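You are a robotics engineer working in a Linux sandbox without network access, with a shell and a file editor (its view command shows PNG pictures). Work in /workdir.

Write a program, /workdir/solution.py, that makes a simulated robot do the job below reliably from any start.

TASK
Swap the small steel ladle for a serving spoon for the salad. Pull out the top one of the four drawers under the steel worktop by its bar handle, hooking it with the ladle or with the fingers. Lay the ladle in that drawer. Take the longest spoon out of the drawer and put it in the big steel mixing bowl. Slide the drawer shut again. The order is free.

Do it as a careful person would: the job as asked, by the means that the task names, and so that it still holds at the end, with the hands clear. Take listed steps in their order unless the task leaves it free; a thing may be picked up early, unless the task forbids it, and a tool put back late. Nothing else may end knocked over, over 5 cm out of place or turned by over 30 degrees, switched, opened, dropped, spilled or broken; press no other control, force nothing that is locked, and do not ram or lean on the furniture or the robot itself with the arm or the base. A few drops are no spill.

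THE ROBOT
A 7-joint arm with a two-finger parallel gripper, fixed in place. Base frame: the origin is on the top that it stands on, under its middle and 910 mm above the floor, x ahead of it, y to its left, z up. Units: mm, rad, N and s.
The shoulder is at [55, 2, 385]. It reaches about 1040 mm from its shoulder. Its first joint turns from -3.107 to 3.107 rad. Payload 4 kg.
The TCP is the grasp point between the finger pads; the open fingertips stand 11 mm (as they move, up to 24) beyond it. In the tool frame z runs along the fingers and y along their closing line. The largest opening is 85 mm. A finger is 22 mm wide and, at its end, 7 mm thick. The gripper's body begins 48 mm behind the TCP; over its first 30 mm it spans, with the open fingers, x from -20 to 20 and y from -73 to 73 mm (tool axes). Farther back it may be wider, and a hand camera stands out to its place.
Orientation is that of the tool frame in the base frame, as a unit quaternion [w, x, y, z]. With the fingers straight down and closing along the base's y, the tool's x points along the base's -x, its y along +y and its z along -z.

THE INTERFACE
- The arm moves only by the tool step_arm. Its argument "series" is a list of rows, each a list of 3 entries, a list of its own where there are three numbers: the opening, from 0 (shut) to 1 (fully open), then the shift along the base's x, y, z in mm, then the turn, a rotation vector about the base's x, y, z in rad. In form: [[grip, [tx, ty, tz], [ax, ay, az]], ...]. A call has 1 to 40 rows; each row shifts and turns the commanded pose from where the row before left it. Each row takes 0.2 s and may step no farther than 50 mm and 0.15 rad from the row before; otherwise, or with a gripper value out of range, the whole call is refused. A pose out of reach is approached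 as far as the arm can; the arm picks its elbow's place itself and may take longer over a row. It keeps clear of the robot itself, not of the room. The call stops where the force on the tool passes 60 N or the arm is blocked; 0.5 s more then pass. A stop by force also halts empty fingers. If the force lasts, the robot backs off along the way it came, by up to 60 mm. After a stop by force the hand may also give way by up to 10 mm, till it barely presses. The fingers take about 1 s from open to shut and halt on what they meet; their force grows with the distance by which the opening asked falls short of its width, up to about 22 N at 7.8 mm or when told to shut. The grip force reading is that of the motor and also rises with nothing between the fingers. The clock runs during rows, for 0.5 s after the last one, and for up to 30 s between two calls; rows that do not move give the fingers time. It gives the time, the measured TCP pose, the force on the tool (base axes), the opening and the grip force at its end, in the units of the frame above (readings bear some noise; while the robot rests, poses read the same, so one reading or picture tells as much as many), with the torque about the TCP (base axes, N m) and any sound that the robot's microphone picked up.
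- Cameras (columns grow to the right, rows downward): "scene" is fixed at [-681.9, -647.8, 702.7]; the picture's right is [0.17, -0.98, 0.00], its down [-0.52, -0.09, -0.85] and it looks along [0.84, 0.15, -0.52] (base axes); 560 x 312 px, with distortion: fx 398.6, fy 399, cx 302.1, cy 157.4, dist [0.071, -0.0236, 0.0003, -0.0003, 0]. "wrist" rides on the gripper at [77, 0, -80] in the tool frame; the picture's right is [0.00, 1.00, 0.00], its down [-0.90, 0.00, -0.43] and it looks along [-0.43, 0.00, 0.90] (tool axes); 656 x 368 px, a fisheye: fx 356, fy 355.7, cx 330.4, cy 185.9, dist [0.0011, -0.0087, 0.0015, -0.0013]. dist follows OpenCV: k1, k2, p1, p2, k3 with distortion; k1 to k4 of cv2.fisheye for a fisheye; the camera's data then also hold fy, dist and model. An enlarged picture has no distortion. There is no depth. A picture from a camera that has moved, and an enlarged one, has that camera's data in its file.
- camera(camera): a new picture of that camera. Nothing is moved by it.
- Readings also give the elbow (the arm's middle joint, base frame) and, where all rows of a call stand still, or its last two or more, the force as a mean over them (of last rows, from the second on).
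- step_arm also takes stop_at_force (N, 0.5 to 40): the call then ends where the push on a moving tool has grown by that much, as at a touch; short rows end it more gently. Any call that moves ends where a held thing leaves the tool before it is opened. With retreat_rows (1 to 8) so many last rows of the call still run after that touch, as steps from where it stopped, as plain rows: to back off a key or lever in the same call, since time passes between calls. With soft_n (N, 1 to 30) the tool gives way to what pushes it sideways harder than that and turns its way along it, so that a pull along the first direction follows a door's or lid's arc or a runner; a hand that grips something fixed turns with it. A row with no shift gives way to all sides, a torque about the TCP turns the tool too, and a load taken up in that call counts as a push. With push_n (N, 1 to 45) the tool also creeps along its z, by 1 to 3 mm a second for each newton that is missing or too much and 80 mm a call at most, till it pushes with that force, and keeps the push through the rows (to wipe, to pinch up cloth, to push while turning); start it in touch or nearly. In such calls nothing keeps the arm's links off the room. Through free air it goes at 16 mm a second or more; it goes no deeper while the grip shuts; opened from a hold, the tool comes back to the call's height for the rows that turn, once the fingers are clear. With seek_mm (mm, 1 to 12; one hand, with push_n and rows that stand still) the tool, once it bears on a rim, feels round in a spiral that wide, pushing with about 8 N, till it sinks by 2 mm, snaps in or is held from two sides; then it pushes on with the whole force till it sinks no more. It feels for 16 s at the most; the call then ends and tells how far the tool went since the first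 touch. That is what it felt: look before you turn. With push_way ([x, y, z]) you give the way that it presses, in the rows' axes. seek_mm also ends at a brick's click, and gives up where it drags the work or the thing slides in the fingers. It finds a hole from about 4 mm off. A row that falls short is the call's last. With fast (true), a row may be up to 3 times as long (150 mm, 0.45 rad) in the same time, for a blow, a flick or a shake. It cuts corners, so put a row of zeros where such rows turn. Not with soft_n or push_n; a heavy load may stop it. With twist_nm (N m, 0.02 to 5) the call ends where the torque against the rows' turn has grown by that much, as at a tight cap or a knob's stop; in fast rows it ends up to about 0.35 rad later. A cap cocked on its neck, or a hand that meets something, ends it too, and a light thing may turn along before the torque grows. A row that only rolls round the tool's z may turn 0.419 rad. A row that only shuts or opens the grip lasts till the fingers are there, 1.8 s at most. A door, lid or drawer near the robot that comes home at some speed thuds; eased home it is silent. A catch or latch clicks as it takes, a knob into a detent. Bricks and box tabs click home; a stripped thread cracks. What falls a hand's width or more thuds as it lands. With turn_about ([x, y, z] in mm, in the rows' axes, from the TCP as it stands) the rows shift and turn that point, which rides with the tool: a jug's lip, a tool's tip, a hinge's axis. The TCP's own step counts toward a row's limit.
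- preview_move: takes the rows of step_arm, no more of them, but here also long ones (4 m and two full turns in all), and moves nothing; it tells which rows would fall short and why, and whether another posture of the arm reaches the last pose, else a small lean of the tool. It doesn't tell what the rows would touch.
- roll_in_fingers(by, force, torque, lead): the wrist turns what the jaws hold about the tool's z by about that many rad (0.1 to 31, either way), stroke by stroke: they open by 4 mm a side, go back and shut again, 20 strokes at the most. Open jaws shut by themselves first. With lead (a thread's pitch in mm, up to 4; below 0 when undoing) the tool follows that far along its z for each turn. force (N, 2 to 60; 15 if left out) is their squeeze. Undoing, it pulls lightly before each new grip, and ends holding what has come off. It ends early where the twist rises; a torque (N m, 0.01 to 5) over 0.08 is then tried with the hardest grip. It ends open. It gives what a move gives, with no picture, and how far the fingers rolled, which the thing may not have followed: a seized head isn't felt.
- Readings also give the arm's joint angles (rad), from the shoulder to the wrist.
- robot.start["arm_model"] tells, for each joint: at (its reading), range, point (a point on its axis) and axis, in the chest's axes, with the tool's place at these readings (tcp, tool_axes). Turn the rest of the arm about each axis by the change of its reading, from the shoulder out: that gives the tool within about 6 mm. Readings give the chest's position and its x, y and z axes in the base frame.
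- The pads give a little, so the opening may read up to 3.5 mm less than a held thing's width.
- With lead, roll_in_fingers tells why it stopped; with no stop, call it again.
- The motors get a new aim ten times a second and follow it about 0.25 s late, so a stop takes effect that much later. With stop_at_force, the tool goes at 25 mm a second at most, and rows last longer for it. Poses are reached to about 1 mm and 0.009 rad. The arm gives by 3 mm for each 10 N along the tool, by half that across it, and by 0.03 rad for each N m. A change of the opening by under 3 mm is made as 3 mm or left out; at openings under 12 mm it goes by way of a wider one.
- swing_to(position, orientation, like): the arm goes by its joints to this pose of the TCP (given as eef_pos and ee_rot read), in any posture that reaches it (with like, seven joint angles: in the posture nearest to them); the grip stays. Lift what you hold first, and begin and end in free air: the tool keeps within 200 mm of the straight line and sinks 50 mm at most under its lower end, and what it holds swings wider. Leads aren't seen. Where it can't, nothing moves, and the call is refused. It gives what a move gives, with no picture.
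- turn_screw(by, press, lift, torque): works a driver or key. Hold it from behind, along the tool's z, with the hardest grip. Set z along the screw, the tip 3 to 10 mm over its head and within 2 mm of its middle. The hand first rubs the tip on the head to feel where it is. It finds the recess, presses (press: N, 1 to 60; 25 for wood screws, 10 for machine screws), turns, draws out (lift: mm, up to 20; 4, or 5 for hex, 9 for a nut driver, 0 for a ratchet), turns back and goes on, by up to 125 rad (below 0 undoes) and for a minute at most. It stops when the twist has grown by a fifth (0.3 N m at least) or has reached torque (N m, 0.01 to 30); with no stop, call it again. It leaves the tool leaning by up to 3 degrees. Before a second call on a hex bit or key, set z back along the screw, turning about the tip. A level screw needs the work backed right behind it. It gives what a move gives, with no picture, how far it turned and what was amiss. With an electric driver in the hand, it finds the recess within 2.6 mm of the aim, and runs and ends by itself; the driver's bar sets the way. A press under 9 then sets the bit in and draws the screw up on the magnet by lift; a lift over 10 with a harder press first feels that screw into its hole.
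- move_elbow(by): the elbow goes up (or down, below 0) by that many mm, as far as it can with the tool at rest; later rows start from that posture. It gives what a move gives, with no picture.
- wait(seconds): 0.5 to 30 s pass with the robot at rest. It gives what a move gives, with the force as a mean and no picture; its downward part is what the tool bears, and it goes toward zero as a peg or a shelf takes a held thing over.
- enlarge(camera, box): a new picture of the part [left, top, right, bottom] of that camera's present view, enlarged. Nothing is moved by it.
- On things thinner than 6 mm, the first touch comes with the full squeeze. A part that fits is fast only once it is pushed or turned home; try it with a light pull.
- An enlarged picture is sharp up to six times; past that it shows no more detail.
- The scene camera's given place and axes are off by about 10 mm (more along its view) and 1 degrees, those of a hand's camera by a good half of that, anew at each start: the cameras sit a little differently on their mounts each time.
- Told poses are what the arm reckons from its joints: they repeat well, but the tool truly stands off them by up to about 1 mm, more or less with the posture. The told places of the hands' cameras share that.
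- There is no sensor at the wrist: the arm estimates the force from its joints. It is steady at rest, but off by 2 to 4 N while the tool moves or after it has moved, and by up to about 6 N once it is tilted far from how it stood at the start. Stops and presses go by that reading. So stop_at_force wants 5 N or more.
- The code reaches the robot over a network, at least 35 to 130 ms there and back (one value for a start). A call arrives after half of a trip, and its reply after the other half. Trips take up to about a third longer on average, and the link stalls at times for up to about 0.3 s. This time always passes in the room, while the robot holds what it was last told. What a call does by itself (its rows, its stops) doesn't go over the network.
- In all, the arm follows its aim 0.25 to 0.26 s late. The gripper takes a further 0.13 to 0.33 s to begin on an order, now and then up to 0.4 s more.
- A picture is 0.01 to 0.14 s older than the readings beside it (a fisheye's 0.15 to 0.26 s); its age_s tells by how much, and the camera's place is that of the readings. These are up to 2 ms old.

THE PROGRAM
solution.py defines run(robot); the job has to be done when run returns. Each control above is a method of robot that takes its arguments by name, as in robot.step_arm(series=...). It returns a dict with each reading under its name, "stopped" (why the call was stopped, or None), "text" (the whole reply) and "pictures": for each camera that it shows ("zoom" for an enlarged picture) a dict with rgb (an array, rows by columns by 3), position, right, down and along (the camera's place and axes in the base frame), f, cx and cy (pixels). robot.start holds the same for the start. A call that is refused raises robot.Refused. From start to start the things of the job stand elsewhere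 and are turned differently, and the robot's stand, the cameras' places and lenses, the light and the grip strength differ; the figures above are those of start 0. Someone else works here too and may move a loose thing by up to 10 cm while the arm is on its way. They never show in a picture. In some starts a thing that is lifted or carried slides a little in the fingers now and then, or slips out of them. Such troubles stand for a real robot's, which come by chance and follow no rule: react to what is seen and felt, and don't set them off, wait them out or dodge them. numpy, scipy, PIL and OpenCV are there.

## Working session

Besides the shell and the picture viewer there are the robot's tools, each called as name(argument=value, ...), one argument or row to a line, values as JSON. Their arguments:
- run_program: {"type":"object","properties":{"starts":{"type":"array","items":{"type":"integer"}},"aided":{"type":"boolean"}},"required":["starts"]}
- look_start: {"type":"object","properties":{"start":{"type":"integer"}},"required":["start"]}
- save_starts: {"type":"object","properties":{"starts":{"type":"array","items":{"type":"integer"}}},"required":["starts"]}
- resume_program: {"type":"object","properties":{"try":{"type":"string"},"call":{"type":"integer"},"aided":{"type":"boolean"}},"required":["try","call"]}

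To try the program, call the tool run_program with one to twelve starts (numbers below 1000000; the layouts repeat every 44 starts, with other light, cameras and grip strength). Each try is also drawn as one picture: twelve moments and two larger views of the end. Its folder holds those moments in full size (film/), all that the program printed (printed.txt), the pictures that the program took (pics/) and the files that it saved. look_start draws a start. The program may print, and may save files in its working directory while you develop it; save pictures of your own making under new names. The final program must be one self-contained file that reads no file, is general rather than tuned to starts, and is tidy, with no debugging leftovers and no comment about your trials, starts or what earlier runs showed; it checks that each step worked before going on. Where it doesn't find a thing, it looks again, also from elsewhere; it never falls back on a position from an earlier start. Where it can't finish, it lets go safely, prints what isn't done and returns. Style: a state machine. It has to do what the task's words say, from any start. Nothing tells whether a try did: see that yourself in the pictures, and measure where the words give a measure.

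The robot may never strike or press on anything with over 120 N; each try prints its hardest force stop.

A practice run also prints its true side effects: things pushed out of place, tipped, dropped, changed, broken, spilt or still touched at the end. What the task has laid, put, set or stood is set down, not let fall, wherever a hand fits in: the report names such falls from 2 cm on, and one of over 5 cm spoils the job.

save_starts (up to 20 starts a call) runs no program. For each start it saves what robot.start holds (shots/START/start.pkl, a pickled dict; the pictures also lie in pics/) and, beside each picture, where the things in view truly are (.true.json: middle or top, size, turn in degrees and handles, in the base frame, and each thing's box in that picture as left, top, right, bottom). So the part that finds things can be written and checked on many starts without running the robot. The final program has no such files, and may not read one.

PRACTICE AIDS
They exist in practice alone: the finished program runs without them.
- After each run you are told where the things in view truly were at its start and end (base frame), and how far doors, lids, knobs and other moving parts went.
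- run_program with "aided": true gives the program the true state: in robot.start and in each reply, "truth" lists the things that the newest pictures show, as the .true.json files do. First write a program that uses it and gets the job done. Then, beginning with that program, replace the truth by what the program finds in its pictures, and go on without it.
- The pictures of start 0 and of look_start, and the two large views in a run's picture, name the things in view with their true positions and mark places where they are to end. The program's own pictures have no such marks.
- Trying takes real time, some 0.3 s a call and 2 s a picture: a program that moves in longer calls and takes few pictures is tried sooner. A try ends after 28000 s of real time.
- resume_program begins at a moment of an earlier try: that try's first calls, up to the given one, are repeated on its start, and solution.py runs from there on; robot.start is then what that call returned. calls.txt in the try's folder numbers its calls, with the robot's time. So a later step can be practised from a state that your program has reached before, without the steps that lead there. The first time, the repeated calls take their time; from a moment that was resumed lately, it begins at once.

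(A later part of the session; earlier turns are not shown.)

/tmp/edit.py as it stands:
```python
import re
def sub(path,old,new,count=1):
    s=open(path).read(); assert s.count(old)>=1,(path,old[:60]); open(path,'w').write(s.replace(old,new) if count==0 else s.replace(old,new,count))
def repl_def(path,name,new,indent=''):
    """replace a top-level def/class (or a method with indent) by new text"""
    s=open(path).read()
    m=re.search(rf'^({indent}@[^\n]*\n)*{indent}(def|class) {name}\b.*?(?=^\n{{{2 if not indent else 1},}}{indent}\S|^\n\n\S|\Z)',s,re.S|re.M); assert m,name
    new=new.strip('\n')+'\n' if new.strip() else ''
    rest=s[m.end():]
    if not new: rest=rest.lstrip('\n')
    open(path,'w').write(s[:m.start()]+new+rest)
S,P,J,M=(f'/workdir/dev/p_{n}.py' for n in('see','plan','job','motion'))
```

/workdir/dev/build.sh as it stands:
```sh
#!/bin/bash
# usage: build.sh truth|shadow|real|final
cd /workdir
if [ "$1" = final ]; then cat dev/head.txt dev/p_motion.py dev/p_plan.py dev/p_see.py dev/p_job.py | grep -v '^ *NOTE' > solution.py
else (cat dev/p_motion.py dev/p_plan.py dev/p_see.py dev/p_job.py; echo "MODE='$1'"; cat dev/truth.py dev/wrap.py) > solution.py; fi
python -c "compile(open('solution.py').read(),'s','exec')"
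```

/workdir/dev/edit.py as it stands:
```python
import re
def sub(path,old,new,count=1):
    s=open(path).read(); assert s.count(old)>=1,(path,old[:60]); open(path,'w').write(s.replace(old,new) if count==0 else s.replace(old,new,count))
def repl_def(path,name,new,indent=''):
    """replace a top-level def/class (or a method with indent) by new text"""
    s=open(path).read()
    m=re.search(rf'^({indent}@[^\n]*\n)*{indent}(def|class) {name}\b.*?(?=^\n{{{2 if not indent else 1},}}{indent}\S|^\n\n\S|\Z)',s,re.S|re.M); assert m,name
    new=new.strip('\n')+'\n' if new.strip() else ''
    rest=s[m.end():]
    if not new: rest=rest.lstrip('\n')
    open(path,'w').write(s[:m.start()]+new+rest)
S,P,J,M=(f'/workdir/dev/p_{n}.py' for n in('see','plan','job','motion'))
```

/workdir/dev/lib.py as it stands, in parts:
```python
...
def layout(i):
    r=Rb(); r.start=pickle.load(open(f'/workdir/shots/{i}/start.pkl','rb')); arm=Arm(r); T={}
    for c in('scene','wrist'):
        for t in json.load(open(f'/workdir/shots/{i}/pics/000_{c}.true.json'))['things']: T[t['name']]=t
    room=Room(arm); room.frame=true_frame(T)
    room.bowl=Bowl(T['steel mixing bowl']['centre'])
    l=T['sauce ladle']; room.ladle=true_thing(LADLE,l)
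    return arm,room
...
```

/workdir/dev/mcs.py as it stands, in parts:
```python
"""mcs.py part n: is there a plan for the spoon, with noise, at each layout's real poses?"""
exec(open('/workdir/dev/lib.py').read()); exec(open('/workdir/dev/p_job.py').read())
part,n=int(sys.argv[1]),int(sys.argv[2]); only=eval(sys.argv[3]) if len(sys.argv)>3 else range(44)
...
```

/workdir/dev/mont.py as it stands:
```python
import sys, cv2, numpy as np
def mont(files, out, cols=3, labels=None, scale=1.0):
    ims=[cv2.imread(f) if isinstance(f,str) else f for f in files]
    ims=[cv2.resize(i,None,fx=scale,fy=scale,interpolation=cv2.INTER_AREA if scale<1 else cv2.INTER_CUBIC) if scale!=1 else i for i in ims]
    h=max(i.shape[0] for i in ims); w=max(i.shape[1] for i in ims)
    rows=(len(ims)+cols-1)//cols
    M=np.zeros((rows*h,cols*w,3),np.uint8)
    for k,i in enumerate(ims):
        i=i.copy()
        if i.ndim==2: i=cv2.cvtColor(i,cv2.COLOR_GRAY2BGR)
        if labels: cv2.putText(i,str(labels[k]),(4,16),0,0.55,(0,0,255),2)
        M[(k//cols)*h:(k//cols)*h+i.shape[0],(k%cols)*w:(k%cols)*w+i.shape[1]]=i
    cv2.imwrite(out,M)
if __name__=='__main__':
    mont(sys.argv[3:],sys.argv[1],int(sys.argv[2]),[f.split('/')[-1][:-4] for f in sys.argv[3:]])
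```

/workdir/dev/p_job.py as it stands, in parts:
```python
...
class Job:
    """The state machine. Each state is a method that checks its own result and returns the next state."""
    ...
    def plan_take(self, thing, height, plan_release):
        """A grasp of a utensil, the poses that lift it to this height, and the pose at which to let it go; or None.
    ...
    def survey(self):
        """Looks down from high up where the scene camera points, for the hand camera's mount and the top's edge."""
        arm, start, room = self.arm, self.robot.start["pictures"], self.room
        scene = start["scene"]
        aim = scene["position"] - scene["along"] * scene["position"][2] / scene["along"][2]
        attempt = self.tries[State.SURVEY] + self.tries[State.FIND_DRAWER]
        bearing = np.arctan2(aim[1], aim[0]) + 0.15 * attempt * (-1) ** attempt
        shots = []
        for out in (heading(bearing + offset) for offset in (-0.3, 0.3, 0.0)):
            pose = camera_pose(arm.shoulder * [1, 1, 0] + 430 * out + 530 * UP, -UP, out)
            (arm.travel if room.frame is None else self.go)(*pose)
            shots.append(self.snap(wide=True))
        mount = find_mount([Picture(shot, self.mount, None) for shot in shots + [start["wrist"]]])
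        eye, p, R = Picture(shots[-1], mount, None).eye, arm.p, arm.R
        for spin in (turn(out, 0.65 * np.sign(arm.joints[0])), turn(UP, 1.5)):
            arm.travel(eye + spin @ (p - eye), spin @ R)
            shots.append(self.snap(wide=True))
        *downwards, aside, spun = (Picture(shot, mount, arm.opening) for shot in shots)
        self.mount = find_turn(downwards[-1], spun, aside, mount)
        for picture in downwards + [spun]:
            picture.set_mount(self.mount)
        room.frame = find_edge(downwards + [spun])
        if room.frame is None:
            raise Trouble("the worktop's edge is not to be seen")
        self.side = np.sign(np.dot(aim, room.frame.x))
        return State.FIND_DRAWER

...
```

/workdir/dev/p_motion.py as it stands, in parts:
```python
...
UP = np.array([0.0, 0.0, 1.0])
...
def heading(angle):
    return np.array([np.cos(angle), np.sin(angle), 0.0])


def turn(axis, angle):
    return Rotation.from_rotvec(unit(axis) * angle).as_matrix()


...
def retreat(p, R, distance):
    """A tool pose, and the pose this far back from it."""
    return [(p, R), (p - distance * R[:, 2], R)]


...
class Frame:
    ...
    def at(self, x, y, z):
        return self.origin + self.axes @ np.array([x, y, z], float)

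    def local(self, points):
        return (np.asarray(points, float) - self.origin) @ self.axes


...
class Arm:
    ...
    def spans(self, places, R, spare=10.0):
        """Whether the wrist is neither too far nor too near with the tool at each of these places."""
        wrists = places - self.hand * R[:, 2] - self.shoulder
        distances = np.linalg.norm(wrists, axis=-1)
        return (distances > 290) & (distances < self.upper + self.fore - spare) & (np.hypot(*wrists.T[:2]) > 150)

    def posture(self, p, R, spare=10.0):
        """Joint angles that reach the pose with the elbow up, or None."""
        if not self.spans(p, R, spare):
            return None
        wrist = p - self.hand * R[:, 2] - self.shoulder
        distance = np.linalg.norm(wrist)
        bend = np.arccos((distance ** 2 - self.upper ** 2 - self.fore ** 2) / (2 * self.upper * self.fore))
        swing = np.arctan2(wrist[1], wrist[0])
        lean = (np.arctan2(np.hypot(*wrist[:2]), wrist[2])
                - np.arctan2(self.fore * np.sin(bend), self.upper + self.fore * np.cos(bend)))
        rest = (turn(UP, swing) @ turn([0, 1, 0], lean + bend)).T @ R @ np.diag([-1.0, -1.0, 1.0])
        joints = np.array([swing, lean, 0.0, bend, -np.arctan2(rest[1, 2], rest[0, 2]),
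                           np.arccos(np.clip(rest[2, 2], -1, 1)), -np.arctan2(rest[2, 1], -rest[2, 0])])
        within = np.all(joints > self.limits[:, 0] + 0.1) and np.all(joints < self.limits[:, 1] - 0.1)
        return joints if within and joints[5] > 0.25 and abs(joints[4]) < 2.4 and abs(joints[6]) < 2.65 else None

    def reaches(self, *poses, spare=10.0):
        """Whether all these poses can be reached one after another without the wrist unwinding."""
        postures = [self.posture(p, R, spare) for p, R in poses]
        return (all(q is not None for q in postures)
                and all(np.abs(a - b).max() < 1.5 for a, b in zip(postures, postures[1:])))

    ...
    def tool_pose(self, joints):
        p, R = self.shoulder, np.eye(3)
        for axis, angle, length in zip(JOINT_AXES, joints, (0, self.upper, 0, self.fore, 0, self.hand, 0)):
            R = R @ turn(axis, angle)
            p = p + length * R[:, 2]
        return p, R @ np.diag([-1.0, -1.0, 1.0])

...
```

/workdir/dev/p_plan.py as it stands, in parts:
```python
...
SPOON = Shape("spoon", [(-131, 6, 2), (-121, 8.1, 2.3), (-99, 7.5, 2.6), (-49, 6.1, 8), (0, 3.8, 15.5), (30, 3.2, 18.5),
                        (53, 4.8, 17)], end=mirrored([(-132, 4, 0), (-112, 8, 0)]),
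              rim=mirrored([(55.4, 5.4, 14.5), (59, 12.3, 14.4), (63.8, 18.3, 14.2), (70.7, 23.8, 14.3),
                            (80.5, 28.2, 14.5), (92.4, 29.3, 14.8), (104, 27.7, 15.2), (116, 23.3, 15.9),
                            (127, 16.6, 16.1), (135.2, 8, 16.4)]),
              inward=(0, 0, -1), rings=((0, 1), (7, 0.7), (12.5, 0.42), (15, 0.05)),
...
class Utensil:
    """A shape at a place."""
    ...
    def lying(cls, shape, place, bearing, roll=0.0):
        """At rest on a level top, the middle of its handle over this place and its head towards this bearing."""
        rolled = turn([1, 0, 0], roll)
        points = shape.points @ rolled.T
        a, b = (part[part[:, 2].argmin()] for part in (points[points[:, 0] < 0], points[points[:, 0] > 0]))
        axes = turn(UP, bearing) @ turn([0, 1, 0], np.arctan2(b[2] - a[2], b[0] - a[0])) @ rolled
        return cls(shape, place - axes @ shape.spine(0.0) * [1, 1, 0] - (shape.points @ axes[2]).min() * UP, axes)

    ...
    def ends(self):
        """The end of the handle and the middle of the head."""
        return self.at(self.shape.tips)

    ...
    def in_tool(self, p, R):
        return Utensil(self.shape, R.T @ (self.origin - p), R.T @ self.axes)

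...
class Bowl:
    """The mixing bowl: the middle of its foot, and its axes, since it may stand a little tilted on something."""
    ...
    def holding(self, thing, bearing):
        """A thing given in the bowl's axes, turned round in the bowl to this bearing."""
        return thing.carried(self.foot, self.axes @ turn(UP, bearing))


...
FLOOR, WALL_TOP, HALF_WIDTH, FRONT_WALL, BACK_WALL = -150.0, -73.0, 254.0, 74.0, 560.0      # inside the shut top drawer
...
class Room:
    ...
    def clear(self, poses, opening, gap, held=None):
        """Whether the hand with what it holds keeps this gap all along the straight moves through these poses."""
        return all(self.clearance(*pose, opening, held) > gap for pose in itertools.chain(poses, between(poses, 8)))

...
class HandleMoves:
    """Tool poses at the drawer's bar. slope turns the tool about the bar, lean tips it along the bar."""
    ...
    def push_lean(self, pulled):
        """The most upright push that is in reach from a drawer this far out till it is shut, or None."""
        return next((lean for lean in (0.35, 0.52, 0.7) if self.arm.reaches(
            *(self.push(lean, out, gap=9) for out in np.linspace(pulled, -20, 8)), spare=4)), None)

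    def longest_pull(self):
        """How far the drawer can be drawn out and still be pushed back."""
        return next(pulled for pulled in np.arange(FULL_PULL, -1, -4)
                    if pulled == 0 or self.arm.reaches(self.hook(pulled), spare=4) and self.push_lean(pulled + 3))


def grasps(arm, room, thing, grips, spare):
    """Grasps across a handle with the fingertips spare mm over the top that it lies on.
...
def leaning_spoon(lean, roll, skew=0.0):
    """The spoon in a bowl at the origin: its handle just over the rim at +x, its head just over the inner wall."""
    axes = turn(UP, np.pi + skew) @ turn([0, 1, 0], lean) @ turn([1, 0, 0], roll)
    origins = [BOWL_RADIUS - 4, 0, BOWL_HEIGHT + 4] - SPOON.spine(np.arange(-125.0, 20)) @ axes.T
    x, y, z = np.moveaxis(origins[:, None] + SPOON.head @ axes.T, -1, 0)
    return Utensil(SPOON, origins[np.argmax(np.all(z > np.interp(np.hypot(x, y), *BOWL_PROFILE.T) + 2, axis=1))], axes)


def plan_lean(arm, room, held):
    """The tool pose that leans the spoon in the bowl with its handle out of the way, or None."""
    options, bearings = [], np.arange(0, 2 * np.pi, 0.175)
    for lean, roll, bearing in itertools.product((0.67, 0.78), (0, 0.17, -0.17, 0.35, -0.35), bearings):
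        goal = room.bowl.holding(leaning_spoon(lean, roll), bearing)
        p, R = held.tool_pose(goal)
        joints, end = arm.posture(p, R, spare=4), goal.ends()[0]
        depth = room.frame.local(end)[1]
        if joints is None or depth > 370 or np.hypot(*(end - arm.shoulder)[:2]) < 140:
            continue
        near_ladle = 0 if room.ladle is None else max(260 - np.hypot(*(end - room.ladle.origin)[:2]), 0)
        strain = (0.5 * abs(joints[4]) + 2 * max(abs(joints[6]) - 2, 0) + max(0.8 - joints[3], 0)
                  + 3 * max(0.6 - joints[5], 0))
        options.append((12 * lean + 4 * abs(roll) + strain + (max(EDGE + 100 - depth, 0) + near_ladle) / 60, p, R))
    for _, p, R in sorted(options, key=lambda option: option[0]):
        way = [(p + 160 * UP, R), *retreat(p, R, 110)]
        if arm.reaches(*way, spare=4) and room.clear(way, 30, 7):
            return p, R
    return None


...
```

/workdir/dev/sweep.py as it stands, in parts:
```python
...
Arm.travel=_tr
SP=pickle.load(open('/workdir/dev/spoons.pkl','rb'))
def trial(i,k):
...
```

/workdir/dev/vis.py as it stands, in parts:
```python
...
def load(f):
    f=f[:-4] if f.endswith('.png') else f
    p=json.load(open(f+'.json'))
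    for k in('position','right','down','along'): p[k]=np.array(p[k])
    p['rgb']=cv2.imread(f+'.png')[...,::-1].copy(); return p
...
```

```bash
cd /workdir && export OMP_NUM_THREADS=1; cat > /tmp/b.py <<'E'
exec(open('/workdir/dev/lib.py').read()); exec(open('/workdir/dev/p_job.py').read())
D=pickle.load(open('/workdir/dev/spoons.pkl','rb'))
def why(arm,p,R):
    wrist = p - arm.hand * R[:, 2] - arm.shoulder; distance = np.linalg.norm(wrist)
    if distance<290: return 'N'
    if np.hypot(*wrist[:2])<150: return 'H'
    if not arm.spans(p,R,4): return 'F'
    bend = np.arccos((distance ** 2 - arm.upper ** 2 - arm.fore ** 2) / (2 * arm.upper * arm.fore))
    swing = np.arctan2(wrist[1], wrist[0])
    lean = (np.arctan2(np.hypot(*wrist[:2]), wrist[2]) - np.arctan2(arm.fore * np.sin(bend), arm.upper + arm.fore * np.cos(bend)))
    rest = (turn(UP, swing) @ turn([0, 1, 0], lean + bend)).T @ R @ np.diag([-1.0, -1.0, 1.0])
    q = np.array([swing, lean, 0.0, bend, -np.arctan2(rest[1, 2], rest[0, 2]), np.arccos(np.clip(rest[2, 2], -1, 1)), -np.arctan2(rest[2, 1], -rest[2, 0])])
    out=(q<arm.limits[:,0]+.1)|(q>arm.limits[:,1]-.1)
    if out.any(): return str(out.argmax()+1)
    if q[5]<.25: return 'z'
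    if abs(q[4])>2.4: return 'e'
    if abs(q[6])>2.65: return 'g'
for i,pls in ((7,[(-442,252)]),(38,(None,0,45,90,135)),(25,(None,45,90,180))):
    arm,room=layout(i); F=room.frame; B=room.bowl; X,Y,yaw,pull=D[i][-1]; room.pulled=pull
    th=Utensil.lying(SPOON,F.at(X,Y-pull,FLOOR),np.arctan2(F.x[1],F.x[0])+np.radians(yaw))
    p,R=next(grasps(arm,room,th,[(12,0)],1.5)); held=th.in_tool(p,R); print(i,'shoulder',F.local(arm.shoulder).round(),held.axes.round(2).tolist(),arm.limits[:,1].round(2).tolist(),arm.upper,arm.fore,arm.hand)
    for a in pls:
        room.bowl=B if a is None else Bowl(F.at(*a,0)) if isinstance(a,tuple) else Bowl(B.foot+90*heading(np.radians(a))); o=room.bowl.foot-arm.shoulder; b0=np.arctan2(o[1],o[0]); S=[]
        for lean,roll in ((.67,0),(.78,0),(.78,.35),(.78,-.35)):
          s=''
          for b in np.radians(np.arange(-180,180,10)):
            goal=room.bowl.holding(leaning_spoon(lean,roll),b0+b); p,R=held.tool_pose(goal); end=goal.ends()[0]
            if why(arm,p,R): c=why(arm,p,R)
            elif F.local(end)[1]>370: c='d'
            elif np.hypot(*(end-arm.shoulder)[:2])<140: c='n'
            elif not arm.reaches((p+160*UP,R),(p,R),spare=4): c='u'
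            elif not arm.reaches((p,R),(p-110*R[:,2],R),spare=4): c='b'
            elif not room.clear([(p+160*UP,R),*retreat(p,R,110)],30,7): c='c'
            else: c='+'
            s+=c
          S.append(s)
        print(F.local(room.bowl.foot)[:2].round(),round(np.hypot(*o[:2])),*S,plan_lean(arm,room,held) is not None)
E
timeout 300 python /tmp/b.py
```

```text
7 shoulder [490. 118. 385.] [[-1.0, -0.0, -0.0], [-0.0, 1.0, -0.0], [0.0, 0.0, -1.0]] [3.05, 2.2, 3.05, 2.53, 3.05, 2.04, 3.05] 420.80743814718863 314.4083491257826 309.50003231017604
[-442.  252.] 942 FFFFFFFFFFFFFFFFFFFFFFFFFFFFFFFFFFFF FFFFFFFFFFFFFFFFFFFFFFFFFFFFFFFFFFFF FFFFFFFFFFFFFFFFFFFFFFFFFFFFFFFFFFFF FFFFFFFFFFFFFFFFFFFFFFFFFFFFFFFFFFFF False
38 shoulder [-557.  211.  385.] [[-0.98, 0.03, 0.2], [0.0, 0.99, -0.14], [-0.21, -0.14, -0.97]] [3.05, 2.2, 3.05, 2.53, 3.05, 2.04, 3.05] 420.7965185217197 314.41351752111416 309.4305899551627
[-247.  194.] 311 777777777ggNNNNNNNNNNNNg77ggggggggg7 777777777ggNNNNNNNNNNNNg777ggggggg77 77ggggggggg777gNNNNNNNNNNNdggg777777 gggggguuuNNNNNNNNNNN77ggcdddddccgggg True
[-183.  258.] 377 77777777777ggNNNNNNNNN777gggggggggg7 7777777777gggNNNNNNNNg777gggggggggg7 77ggggggggggg777NNNNNNNNNdgg77777777 gggggggguuNNNNNNNN77gggddddddddduggg False
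[-247.  284.] 319 777777777ggNNNNNNNNNNNNg77ggggggggg7 777777777gguNNNNNNNNNNNg777ggggggg77 77ggggggggg777gNNNNNNNNNNNdgg7777777 gggggguuuNNNNNNNNNN77gggddddddddgggg False
[-310.  258.] 251 7777777gggNNNNNNNNNNNNNNN7777ggggg77 7777777gggNNNNNNNNNNNNNNg777777g7777 77ggggggg7777NNNNNNNNNNNNNNNgggg7777 ggggguuuNNNNNNNNNNNNN77gggggddgggggg False
[-337.  194.] 221 777777gggNNNNNNNNNNNNNNNNg77777gg777 777777gggNNNNNNNNNNNNNNNNg7777777777 77gggggg7777gNNNNNNNNNNNNNNNdgggg777 gggguuuNNNNNNNNNNNNNN777gggggggggggg False
25 shoulder [-590.  118.  385.] [[-1.0, 0.0, -0.0], [0.0, 1.0, 0.0], [0.0, 0.0, -1.0]] [3.05, 2.2, 3.05, 2.53, 3.05, 2.04, 3.05] 420.86327946258274 314.4621439855678 309.50008077543373
[-341.  248.] 281 77777777777NNNNNNNNNNNNNNN7777777777 7777777777gNNNNNNNNNNNNNNNg777777777 gggggggcccgggg7NNNNNNNNNNNNNNNuggggg gggggguNNNNNNNNNNNNNNN7ggggdddgggggg True
[-277.  312.] 368 777gggggggg777NNNNNNNNN777gggggggg77 7777gggggg777gNNNNNNNNNg777gggggg777 gggggcccccccccggg7NNNNNNNNNdggg77777 g77777ggguNNNNNNNNN7gggddddddddcgggg False
[-341.  338.] 332 7777ggggg777gNNNNNNNNNNNg777ggggg777 77777ggg7777gNNNNNNNNNNNg7777ggg7777 ggggggcccccccggg7NNNNNNNNNNNdgggg7gg ggg7gggguNNNNNNNNNNN7gggdddddddggggg False
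[-431.  248.] 205 77777777NNNNNNNNNNNNNNNNNNNNN7777777 77777777NNNNNNNNNNNNNNNNNNNNN7777777 gggggggggggg7NNNNNNNNNNNNNNNNNNNnggg ggggnNNNNNNNNNNNNNNNNNNN7ggggggggggg False
```

```bash
cd /workdir && export OMP_NUM_THREADS=1; cat > /tmp/c.py <<'E'
exec(open('/workdir/dev/lib.py').read()); exec(open('/workdir/dev/p_job.py').read())
D=pickle.load(open('/workdir/dev/spoons.pkl','rb'))
for i in sorted(D):
    arm,room=layout(i); F=room.frame; X,Y,yaw,pull=D[i][-1]; M=HandleMoves(arm,room); full=M.longest_pull(); room.pulled=min(full,pull)
    job=Job.__new__(Job); job.arm,job.room,job.fumbles,job.pictures=arm,room,collections.Counter(),[]
    th=Utensil.lying(SPOON,F.at(X,Y-room.pulled,FLOOR),np.arctan2(F.x[1],F.x[0])+np.radians(yaw))
    pl=job.plan_take(th,170,lambda _,held:plan_lean(arm,room,held))
    print(i,full,M.push_lean(full),pl and (arm.posture(*pl[:2])[4:].round(1).tolist(),arm.posture(*pl[3],2)[4:].round(2).tolist()))
E
timeout 250 python /tmp/c.py > /tmp/c0.txt; python - <<'E'
exec(open('/workdir/dev/edit.py').read())
sub(M,'''        """Joint angles that reach the pose with the elbow up, or None."""''','''        """Joint angles that reach the pose with the elbow up, or None. With less to spare, the wrist rolls farther."""''')
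sub(M,'''        return joints if within and joints[5] > 0.25 and abs(joints[4]) < 2.4 and abs(joints[6]) < 2.65 else None''','''        at_ease = joints[5] > 0.25 and abs(joints[4]) < 2.4 and abs(joints[6]) < 3.0 - 0.035 * spare
        return joints if within and at_ease else None''')
sub(P,"strain = (0.5 * abs(joints[4]) + 2 * max(abs(joints[6]) - 2, 0) + max(0.8 - joints[3], 0)\n                  + 3 * max(0.6 - joints[5], 0))",
"strain = (0.5 * abs(joints[4]) + np.interp(abs(joints[6]), (2, 2.65, 2.9), (0, 1.3, 6))\n                  + max(0.8 - joints[3], 0) + 3 * max(0.6 - joints[5], 0))")
E
timeout 250 python /tmp/c.py > /tmp/c1.txt; diff /tmp/c0.txt /tmp/c1.txt; awk 'length>120' dev/p_plan.py dev/p_job.py dev/p_motion.py; wc -l /tmp/c1.txt
```

```text
1c1
< 0 404.0 0.7 ([1.4, 0.8, -0.9], [0.07, 1.05, -2.64])
---
> 0 404.0 0.7 ([1.7, 0.6, -1.2], [0.21, 1.14, -2.71])
18c18
< 17 472.0 0.7 ([-0.0, 0.9, -1.1], [-0.46, 1.1, 2.47])
---
> 17 472.0 0.7 ([-0.0, 0.9, -1.1], [-0.61, 0.92, 2.66])
24c24
< 23 388.0 0.7 ([-0.3, 0.6, -0.9], [-0.14, 1.27, 2.62])
---
> 23 388.0 0.7 ([-0.0, 0.7, -1.1], [-0.19, 1.29, 2.68])
43 /tmp/c1.txt
```

```bash
cd /workdir && export OMP_NUM_THREADS=1; (KS="[1,3,5,7,9,11,13,15]" T=60 timeout 560 python dev/sweep.py 0 0 "[25,38,33,22,26,37,0,23]" > /tmp/s0.txt 2>&1 & KS="[1,3,5,7,9,11,13,15]" T=60 timeout 560 python dev/sweep.py 1 0 "[25,38,33,22,26,37,0,23]" > /tmp/s1.txt 2>&1; wait); wc -l /tmp/s?.txt; cat /tmp/s0.txt /tmp/s1.txt | grep -v ')  \[\]  [0-9]' | cut -c1-250
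```

```text
  32 /tmp/s0.txt
  32 /tmp/s1.txt
  64 total
(38, 7)  [] ['arch shut_drawer'] 1055 12
```

```bash
cd /workdir && export OMP_NUM_THREADS=1; dev/build.sh shadow; (timeout 3400 python dev/mcs.py 0 6 > /tmp/ms0.txt 2>&1; timeout 3400 python dev/mcs.py 1 6 > /tmp/ms1.txt 2>&1; timeout 3400 python dev/mc.py 0 12 > /tmp/mc0.txt 2>&1; timeout 3400 python dev/mc.py 1 12 > /tmp/mc1.txt 2>&1) > /dev/null 2>&1 &
sleep 1; echo started
```

```text
started
```

run_program(
  starts=[644,616,633,639,620,634,645,657,641,654,621,617],
  aided=true,
)

```text
start 644: the program ran to its end; ended at 392 s after 202 calls; force stops 0; side effects: none; picture: runs/056_start644/film.png
truly, at the start (base frame, mm): top drawer middle [-77.0, 600.0, -131.0], slid to 0.0 (shut 0.0, open 475.0); sauce ladle middle [24.0, 898.0, 30.0], turned -16.0 degrees; steel mixing bowl middle [51.0, 571.0, 63.0], turned -89.0 degrees; toaster oven temperature dial middle [-273.0, 471.0, 192.0], turned to 0.0 degrees (shut 0.0, open 270.0); toaster oven timer dial middle [-273.0, 471.0, 94.0], turned to 0.0 degrees (shut 0.0, open 270.0); toaster oven door middle [-287.0, 251.0, 143.0], turned to -0.0 degrees (shut 0.0, open 88.0); tongs middle [-251.0, 550.0, 15.0], turned -179.0 degrees; toaster oven middle [-447.0, 290.0, 130.0], turned 90.0 degrees
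truly, at the end (base frame, mm): top drawer middle [-77.0, 600.0, -131.0], slid to 0.0 (shut 0.0, open 475.0); serving spoon middle [-16.0, 565.0, 84.0], turned 4.0 degrees; steel mixing bowl middle [43.0, 570.0, 63.0], turned -87.0 degrees; toaster oven temperature dial middle [-273.0, 471.0, 192.0], turned to 0.0 degrees (shut 0.0, open 270.0)
truly, parts that move: top drawer slides from 0 (shut) to 475 (open) mm: 0 at the start, 0 to 454.1 on the way, 0 at the end; toaster oven temperature dial turns from 0 (shut) to 270 (open) degrees: 0 at the start, 0 to 0 on the way, 0 at the end; toaster oven timer dial turns from 0 (shut) to 270 (open) degrees: 0 at the start, 0 to 0 on the way, 0 at the end; toaster oven door turns from 0 (shut) to 88 (open) degrees: -0 at the start, -0 to -0 on the way, -0 at the end; second drawer slides from 0 (shut) to 475 (open) mm: 0 at the start, 0 to 0 on the way, 0 at the end; third drawer slides from 0 (shut) to 475 (open) mm: 0 at the start, 0 to 0 on the way, 0 at the end
? find_things fit_edge 2 7 
? take_ladle handle_shows 24 1 0.32
TAKE_LADLE: the ladle does not lie between the fingers as planned
Done.

start 616: the program ran to its end; ended at 346 s after 176 calls; force stops 0; side effects: none; picture: runs/056_start616/film.png
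truly, at the start (base frame, mm): top drawer middle [549.0, -370.0, -131.0], slid to 0.0 (shut 0.0, open 475.0); sauce ladle middle [613.0, -463.0, 30.0], turned 138.0 degrees; steel mixing bowl middle [254.0, -158.0, 63.0], turned 144.0 degrees
truly, at the end (base frame, mm): top drawer middle [549.0, -370.0, -131.0], slid to -0.0 (shut 0.0, open 475.0); serving spoon middle [191.0, -165.0, 85.0], turned 3.0 degrees; steel mixing bowl middle [254.0, -158.0, 63.0], turned 144.0 degrees; toaster oven door middle [451.0, 25.0, 143.0], turned to -0.0 degrees (shut 0.0, open 88.0); toaster oven temperature dial middle [597.0, -141.0, 192.0], turned to 0.0 degrees (shut 0.0, open 270.0)
truly, parts that move: top drawer slides from 0 (shut) to 475 (open) mm: 0 at the start, 0 to 398.7 on the way, -0 at the end; toaster oven temperature dial turns from 0 (shut) to 270 (open) degrees: 0 at the start, 0 to 0 on the way, 0 at the end; toaster oven door turns from 0 (shut) to 88 (open) degrees: -0 at the start, -0 to -0 on the way, -0 at the end; toaster oven timer dial turns from 0 (shut) to 270 (open) degrees: 0 at the start, 0 to 0 on the way, 0 at the end; second drawer slides from 0 (shut) to 475 (open) mm: 0 at the start, 0 to 0 on the way, 0 at the end; third drawer slides from 0 (shut) to 475 (open) mm: 0 at the start, 0 to 0 on the way, 0 at the end; induction hob heat dial turns from 210 (shut) to 0 (open) degrees: 210 at the start, 210 to 210 on the way, 210 at the end
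Done.

start 633: the program ran to its end; ended at 328 s after 168 calls; force stops 0; side effects: none; picture: runs/056_start633/film.png
truly, at the start (base frame, mm): top drawer middle [370.0, 479.0, -131.0], slid to 0.0 (shut 0.0, open 475.0); sauce ladle middle [588.0, 493.0, 30.0], turned 173.0 degrees; steel mixing bowl middle [228.0, 289.0, 63.0], turned -135.0 degrees
truly, at the end (base frame, mm): top drawer middle [370.0, 479.0, -131.0], slid to -0.0 (shut 0.0, open 475.0); serving spoon middle [165.0, 312.0, 87.0], turned -19.0 degrees; steel mixing bowl middle [228.0, 289.0, 63.0], turned -135.0 degrees; toaster oven temperature dial middle [141.0, 526.0, 192.0], turned to 0.0 degrees (shut 0.0, open 270.0); toaster oven door middle [-25.0, 381.0, 143.0], turned to -0.0 degrees (shut 0.0, open 88.0); toaster oven timer dial middle [141.0, 526.0, 94.0], turned to 0.0 degrees (shut 0.0, open 270.0)
truly, parts that move: top drawer slides from 0 (shut) to 475 (open) mm: 0 at the start, 0 to 466.9 on the way, -0 at the end; toaster oven temperature dial turns from 0 (shut) to 270 (open) degrees: 0 at the start, 0 to 0 on the way, 0 at the end; toaster oven timer dial turns from 0 (shut) to 270 (open) degrees: 0 at the start, 0 to 0 on the way, 0 at the end; toaster oven door turns from 0 (shut) to 88 (open) degrees: -0 at the start, -0 to -0 on the way, -0 at the end; second drawer slides from 0 (shut) to 475 (open) mm: 0 at the start, 0 to 0 on the way, 0 at the end; third drawer slides from 0 (shut) to 475 (open) mm: 0 at the start, 0 to 0 on the way, 0 at the end
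Done.

start 639: the program ran to its end; ended at 347 s after 179 calls; force stops 0; side effects: none; picture: runs/056_start639/film.png
truly, at the start (base frame, mm): top drawer middle [479.0, -370.0, -131.0], slid to 0.0 (shut 0.0, open 475.0); sauce ladle middle [495.0, -519.0, 30.0], turned -141.0 degrees; steel mixing bowl middle [310.0, -173.0, 63.0], turned -146.0 degrees; toaster oven door middle [381.0, 25.0, 143.0], turned to -0.0 degrees (shut 0.0, open 88.0); toaster oven temperature dial middle [526.0, -141.0, 192.0], turned to 0.0 degrees (shut 0.0, open 270.0)
truly, at the end (base frame, mm): top drawer middle [479.0, -370.0, -131.0], slid to 0.0 (shut 0.0, open 475.0); serving spoon middle [285.0, -114.0, 85.0], turned -60.0 degrees; steel mixing bowl middle [310.0, -173.0, 63.0], turned -146.0 degrees; toaster oven temperature dial middle [526.0, -141.0, 192.0], turned to 0.0 degrees (shut 0.0, open 270.0); toaster oven door middle [381.0, 25.0, 143.0], turned to -0.0 degrees (shut 0.0, open 88.0); toaster oven timer dial middle [526.0, -141.0, 94.0], turned to 0.0 degrees (shut 0.0, open 270.0)
truly, parts that move: top drawer slides from 0 (shut) to 475 (open) mm: 0 at the start, 0 to 381.8 on the way, 0 at the end; toaster oven door turns from 0 (shut) to 88 (open) degrees: -0 at the start, -0 to -0 on the way, -0 at the end; toaster oven temperature dial turns from 0 (shut) to 270 (open) degrees: 0 at the start, 0 to 0 on the way, 0 at the end; toaster oven timer dial turns from 0 (shut) to 270 (open) degrees: 0 at the start, 0 to 0 on the way, 0 at the end; second drawer slides from 0 (shut) to 475 (open) mm: 0 at the start, 0 to 0 on the way, 0 at the end; third drawer slides from 0 (shut) to 475 (open) mm: 0 at the start, 0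 to 0 on the way, 0 at the end; induction hob heat dial turns from 210 (shut) to 0 (open) degrees: 210 at the start, 210 to 210 on the way, 210 at the end
Done.

start 620: the program ran to its end; ended at 486 s after 226 calls; force stops 0; side effects: none; picture: runs/056_start620/film.png
truly, at the start (base frame, mm): top drawer middle [585.0, -405.0, -131.0], slid to 0.0 (shut 0.0, open 475.0); sauce ladle middle [639.0, -664.0, 30.0], turned 148.0 degrees; steel mixing bowl middle [431.0, -375.0, 63.0], turned -45.0 degrees; toaster oven temperature dial middle [632.0, -176.0, 192.0], turned to 0.0 degrees (shut 0.0, open 270.0); toaster oven door middle [487.0, -10.0, 143.0], turned to -0.0 degrees (shut 0.0, open 88.0); toaster oven timer dial middle [632.0, -176.0, 94.0], turned to 0.0 degrees (shut 0.0, open 270.0)
truly, at the end (base frame, mm): top drawer middle [585.0, -405.0, -131.0], slid to -0.0 (shut 0.0, open 475.0); serving spoon middle [487.0, -342.0, 86.0], turned -149.0 degrees; steel mixing bowl middle [431.0, -375.0, 63.0], turned -45.0 degrees; toaster oven temperature dial middle [632.0, -176.0, 192.0], turned to 0.0 degrees (shut 0.0, open 270.0); toaster oven timer dial middle [632.0, -176.0, 94.0], turned to 0.0 degrees (shut 0.0, open 270.0); toaster oven door middle [487.0, -10.0, 143.0], turned to -0.0 degrees (shut 0.0, open 88.0)
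truly, parts that move: top drawer slides from 0 (shut) to 475 (open) mm: 0 at the start, 0 to 358.6 on the way, -0 at the end; toaster oven temperature dial turns from 0 (shut) to 270 (open) degrees: 0 at the start, 0 to 0 on the way, 0 at the end; toaster oven door turns from 0 (shut) to 88 (open) degrees: -0 at the start, -0 to -0 on the way, -0 at the end; toaster oven timer dial turns from 0 (shut) to 270 (open) degrees: 0 at the start, 0 to 0 on the way, 0 at the end; second drawer slides from 0 (shut) to 475 (open) mm: 0 at the start, 0 to 0 on the way, 0 at the end; third drawer slides from 0 (shut) to 475 (open) mm: 0 at the start, 0 to 0 on the way, 0 at the end
TAKE_LADLE: the arm fell short of its aim
Done.

start 634: the program ran to its end; ended at 325 s after 162 calls; force stops 0; side effects: none; picture: runs/056_start634/film.png
truly, at the start (base frame, mm): top drawer middle [585.0, -405.0, -131.0], slid to 0.0 (shut 0.0, open 475.0); sauce ladle middle [676.0, -588.0, 30.0], turned -10.0 degrees; steel mixing bowl middle [431.0, -375.0, 63.0], turned -45.0 degrees
truly, at the end (base frame, mm): top drawer middle [585.0, -405.0, -131.0], slid to 0.1 (shut 0.0, open 475.0); serving spoon middle [477.0, -337.0, 84.0], turned -139.0 degrees; steel mixing bowl middle [431.0, -375.0, 63.0], turned -45.0 degrees; toaster oven temperature dial middle [632.0, -176.0, 192.0], turned to 0.0 degrees (shut 0.0, open 270.0); toaster oven timer dial middle [632.0, -176.0, 94.0], turned to 0.0 degrees (shut 0.0, open 270.0); toaster oven door middle [487.0, -10.0, 143.0], turned to -0.0 degrees (shut 0.0, open 88.0)
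truly, parts that move: top drawer slides from 0 (shut) to 475 (open) mm: 0 at the start, 0 to 357.8 on the way, 0.1 at the end; toaster oven temperature dial turns from 0 (shut) to 270 (open) degrees: 0 at the start, 0 to 0 on the way, 0 at the end; toaster oven door turns from 0 (shut) to 88 (open) degrees: -0 at the start, -0 to -0 on the way, -0 at the end; toaster oven timer dial turns from 0 (shut) to 270 (open) degrees: 0 at the start, 0 to 0 on the way, 0 at the end; second drawer slides from 0 (shut) to 475 (open) mm: 0 at the start, 0 to 0 on the way, 0 at the end; third drawer slides from 0 (shut) to 475 (open) mm: 0 at the start, 0 to 0 on the way, 0 at the end
Done.

start 645: the program ran to its end; ended at 583 s after 291 calls; force stops 0; side effects: none; picture: runs/056_start645/film.png
truly, at the start (base frame, mm): top drawer middle [650.0, 127.0, -131.0], slid to 0.0 (shut 0.0, open 475.0); sauce ladle middle [965.0, 9.0, 30.0], turned -140.0 degrees; steel mixing bowl middle [520.0, 40.0, 63.0], turned 0.0 degrees; toaster oven temperature dial middle [522.0, 323.0, 192.0], turned to 0.0 degrees (shut 0.0, open 270.0); toaster oven timer dial middle [522.0, 323.0, 94.0], turned to 0.0 degrees (shut 0.0, open 270.0); tongs middle [600.0, 301.0, 15.0], turned 91.0 degrees; toaster oven door middle [301.0, 337.0, 143.0], turned to -0.0 degrees (shut 0.0, open 88.0); toaster oven middle [340.0, 497.0, 130.0], turned 0.0 degrees
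truly, at the end (base frame, mm): top drawer middle [650.0, 127.0, -131.0], slid to -0.0 (shut 0.0, open 475.0); serving spoon middle [573.0, 21.0, 83.0], turned 152.0 degrees; steel mixing bowl middle [520.0, 40.0, 63.0], turned 0.0 degrees; toaster oven temperature dial middle [522.0, 323.0, 192.0], turned to 0.0 degrees (shut 0.0, open 270.0); toaster oven timer dial middle [522.0, 323.0, 94.0], turned to 0.0 degrees (shut 0.0, open 270.0); toaster oven door middle [301.0, 337.0, 143.0], turned to -0.0 degrees (shut 0.0, open 88.0)
truly, parts that move: top drawer slides from 0 (shut) to 475 (open) mm: 0 at the start, 0 to 454.9 on the way, -0 at the end; toaster oven temperature dial turns from 0 (shut) to 270 (open) degrees: 0 at the start, 0 to 0 on the way, 0 at the end; toaster oven timer dial turns from 0 (shut) to 270 (open) degrees: 0 at the start, 0 to 0 on the way, 0 at the end; toaster oven door turns from 0 (shut) to 88 (open) degrees: -0 at the start, -0 to -0 on the way, -0 at the end; second drawer slides from 0 (shut) to 475 (open) mm: 0 at the start, 0 to 0 on the way, 0 at the end; third drawer slides from 0 (shut) to 475 (open) mm: 0 at the start, 0 to 0 on the way, 0 at the end
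? survey find_edge 0 24 0.29
? find_things fit_edge 2 8 
? unlatch find_pull 6 8 [0.55 0.09]
? take_ladle find_lying 23 26 [9.   0.59 0.  ]
? take_ladle find_lying 24 26 [9.  0.6 0. ]
TAKE_LADLE: the ladle does not lie between the fingers as planned
LAY_LADLE: the ladle has left the fingers
SHUT_DRAWER: the drawer is not home
SHUT_DRAWER: the drawer is not home
SHUT_DRAWER: the drawer is not home
Done.

start 657: the program ran to its end; ended at 355 s after 172 calls; force stops 0; side effects: none; picture: runs/056_start657/film.png
truly, at the start (base frame, mm): top drawer middle [370.0, 549.0, -131.0], slid to 0.0 (shut 0.0, open 475.0); sauce ladle middle [615.0, 614.0, 30.0], turned -63.0 degrees; steel mixing bowl middle [330.0, 329.0, 63.0], turned -138.0 degrees
truly, at the end (base frame, mm): top drawer middle [370.0, 549.0, -131.0], slid to -0.0 (shut 0.0, open 475.0); serving spoon middle [275.0, 357.0, 85.0], turned -28.0 degrees; steel mixing bowl middle [330.0, 329.0, 63.0], turned -138.0 degrees; toaster oven temperature dial middle [141.0, 597.0, 192.0], turned to 0.0 degrees (shut 0.0, open 270.0); toaster oven door middle [-25.0, 451.0, 143.0], turned to -0.0 degrees (shut 0.0, open 88.0)
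truly, parts that move: top drawer slides from 0 (shut) to 475 (open) mm: 0 at the start, 0 to 466.3 on the way, -0 at the end; toaster oven temperature dial turns from 0 (shut) to 270 (open) degrees: 0 at the start, 0 to 0 on the way, 0 at the end; toaster oven door turns from 0 (shut) to 88 (open) degrees: -0 at the start, -0 to -0 on the way, -0 at the end; toaster oven timer dial turns from 0 (shut) to 270 (open) degrees: 0 at the start, 0 to 0 on the way, 0 at the end; second drawer slides from 0 (shut) to 475 (open) mm: 0 at the start, 0 to 0 on the way, 0 at the end; third drawer slides from 0 (shut) to 475 (open) mm: 0 at the start, 0 to 0 on the way, 0 at the end
Done.

start 641: the program ran to its end; ended at 332 s after 170 calls; force stops 0; side effects: none; picture: runs/056_start641/film.png
truly, at the start (base frame, mm): top drawer middle [650.0, 127.0, -131.0], slid to 0.0 (shut 0.0, open 475.0); sauce ladle middle [864.0, -55.0, 30.0], turned 173.0 degrees; steel mixing bowl middle [309.0, 130.0, 63.0], turned -177.0 degrees
truly, at the end (base frame, mm): top drawer middle [650.0, 127.0, -131.0], slid to 0.0 (shut 0.0, open 475.0); serving spoon middle [255.0, 176.0, 88.0], turned -37.0 degrees; steel mixing bowl middle [309.0, 130.0, 63.0], turned -177.0 degrees; toaster oven door middle [301.0, 337.0, 143.0], turned to -0.0 degrees (shut 0.0, open 88.0); toaster oven temperature dial middle [522.0, 323.0, 192.0], turned to 0.0 degrees (shut 0.0, open 270.0)
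truly, parts that move: top drawer slides from 0 (shut) to 475 (open) mm: 0 at the start, 0 to 454.6 on the way, 0 at the end; toaster oven temperature dial turns from 0 (shut) to 270 (open) degrees: 0 at the start, 0 to 0 on the way, 0 at the end; toaster oven door turns from 0 (shut) to 88 (open) degrees: -0 at the start, -0 to -0 on the way, -0 at the end; toaster oven timer dial turns from 0 (shut) to 270 (open) degrees: 0 at the start, 0 to 0 on the way, 0 at the end; second drawer slides from 0 (shut) to 475 (open) mm: 0 at the start, 0 to 0 on the way, 0 at the end; third drawer slides from 0 (shut) to 475 (open) mm: 0 at the start, 0 to 0 on the way, 0 at the end; induction hob heat dial turns from 210 (shut) to 0 (open) degrees: 210 at the start, 210 to 210 on the way, 210 at the end
Done.

start 654: the program ran to its end; ended at 341 s after 175 calls; force stops 0; side effects: none; picture: runs/056_start654/film.png
truly, at the start (base frame, mm): top drawer middle [479.0, -370.0, -131.0], slid to 0.0 (shut 0.0, open 475.0); sauce ladle middle [575.0, -636.0, 30.0], turned 157.0 degrees; steel mixing bowl middle [268.0, -231.0, 63.0], turned -42.0 degrees; toaster oven door middle [381.0, 25.0, 143.0], turned to -0.0 degrees (shut 0.0, open 88.0); toaster oven temperature dial middle [526.0, -141.0, 192.0], turned to 0.0 degrees (shut 0.0, open 270.0)
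truly, at the end (base frame, mm): top drawer middle [479.0, -370.0, -131.0], slid to 0.0 (shut 0.0, open 475.0); serving spoon middle [298.0, -175.0, 86.0], turned -120.0 degrees; steel mixing bowl middle [268.0, -231.0, 63.0], turned -42.0 degrees; toaster oven temperature dial middle [526.0, -141.0, 192.0], turned to 0.0 degrees (shut 0.0, open 270.0); toaster oven door middle [381.0, 25.0, 143.0], turned to -0.0 degrees (shut 0.0, open 88.0)
truly, parts that move: top drawer slides from 0 (shut) to 475 (open) mm: 0 at the start, 0 to 383.1 on the way, 0 at the end; toaster oven door turns from 0 (shut) to 88 (open) degrees: -0 at the start, -0 to -0 on the way, -0 at the end; toaster oven temperature dial turns from 0 (shut) to 270 (open) degrees: 0 at the start, 0 to 0 on the way, 0 at the end; toaster oven timer dial turns from 0 (shut) to 270 (open) degrees: 0 at the start, 0 to 0 on the way, 0 at the end; second drawer slides from 0 (shut) to 475 (open) mm: 0 at the start, 0 to 0 on the way, 0 at the end; third drawer slides from 0 (shut) to 475 (open) mm: 0 at the start, 0 to 0 on the way, 0 at the end; induction hob heat dial turns from 210 (shut) to 0 (open) degrees: 210 at the start, 210 to 210 on the way, 210 at the end
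Done.

start 621: the program ran to its end; ended at 488 s after 252 calls; force stops 0; side effects: none; picture: runs/056_start621/film.png
truly, at the start (base frame, mm): top drawer middle [700.0, 127.0, -131.0], slid to 0.0 (shut 0.0, open 475.0); sauce ladle middle [788.0, -6.0, 30.0], turned 108.0 degrees; steel mixing bowl middle [425.0, 31.0, 63.0], turned -157.0 degrees
truly, at the end (base frame, mm): serving spoon middle [424.0, 94.0, 86.0], turned -88.0 degrees; steel mixing bowl middle [425.0, 31.0, 63.0], turned -157.0 degrees; toaster oven door middle [351.0, 337.0, 143.0], turned to -0.0 degrees (shut 0.0, open 88.0); toaster oven temperature dial middle [572.0, 323.0, 192.0], turned to 0.0 degrees (shut 0.0, open 270.0)
truly, parts that move: top drawer slides from 0 (shut) to 475 (open) mm: 0 at the start, 0 to 416.9 on the way, 0 at the end; toaster oven temperature dial turns from 0 (shut) to 270 (open) degrees: 0 at the start, 0 to 0 on the way, 0 at the end; toaster oven door turns from 0 (shut) to 88 (open) degrees: -0 at the start, -0 to -0 on the way, -0 at the end; toaster oven timer dial turns from 0 (shut) to 270 (open) degrees: 0 at the start, 0 to 0 on the way, 0 at the end; second drawer slides from 0 (shut) to 475 (open) mm: 0 at the start, 0 to 0 on the way, 0 at the end; third drawer slides from 0 (shut) to 475 (open) mm: 0 at the start, 0 to 0 on the way, 0 at the end; induction hob heat dial turns from 210 (shut) to 0 (open) degrees: 210 at the start, 210 to 210 on the way, 210 at the end
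? take_spoon find_lying 13 10 [4.   0.74 0.  ]
? take_spoon find_lying 14 14 [8.   0.63 0.43]
TAKE_SPOON: the spoon has left the fingers
? take_spoon find_lying 22 13 [4.   0.54 0.  ]
? take_spoon handle_shows 23 1 0.32
TAKE_SPOON: the spoon does not lie between the fingers as planned
Done.

start 617: the program ran to its end; ended at 374 s after 187 calls; force stops 0; side effects: none; picture: runs/056_start617/film.png
truly, at the start (base frame, mm): top drawer middle [370.0, 549.0, -131.0], slid to 0.0 (shut 0.0, open 475.0); sauce ladle middle [617.0, 583.0, 30.0], turned 173.0 degrees; steel mixing bowl middle [280.0, 279.0, 63.0], turned -136.0 degrees
truly, at the end (base frame, mm): top drawer middle [370.0, 549.0, -131.0], slid to 0.0 (shut 0.0, open 475.0); serving spoon middle [230.0, 317.0, 85.0], turned -39.0 degrees; steel mixing bowl middle [280.0, 279.0, 63.0], turned -136.0 degrees; toaster oven temperature dial middle [141.0, 597.0, 192.0], turned to 0.0 degrees (shut 0.0, open 270.0); toaster oven door middle [-25.0, 451.0, 143.0], turned to -0.0 degrees (shut 0.0, open 88.0)
truly, parts that move: top drawer slides from 0 (shut) to 475 (open) mm: 0 at the start, 0 to 469 on the way, 0 at the end; toaster oven temperature dial turns from 0 (shut) to 270 (open) degrees: 0 at the start, 0 to 0 on the way, 0 at the end; toaster oven door turns from 0 (shut) to 88 (open) degrees: -0 at the start, -0 to -0 on the way, -0 at the end; second drawer slides from 0 (shut) to 475 (open) mm: 0 at the start, 0 to 0 on the way, 0 at the end; third drawer slides from 0 (shut) to 475 (open) mm: 0 at the start, 0 to 0 on the way, 0 at the end; toaster oven timer dial turns from 0 (shut) to 270 (open) degrees: 0 at the start, 0 to 0 on the way, 0 at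 the end; induction hob heat dial turns from 210 (shut) to 0 (open) degrees: 210 at the start, 210 to 210 on the way, 210 at the end
Done.
```

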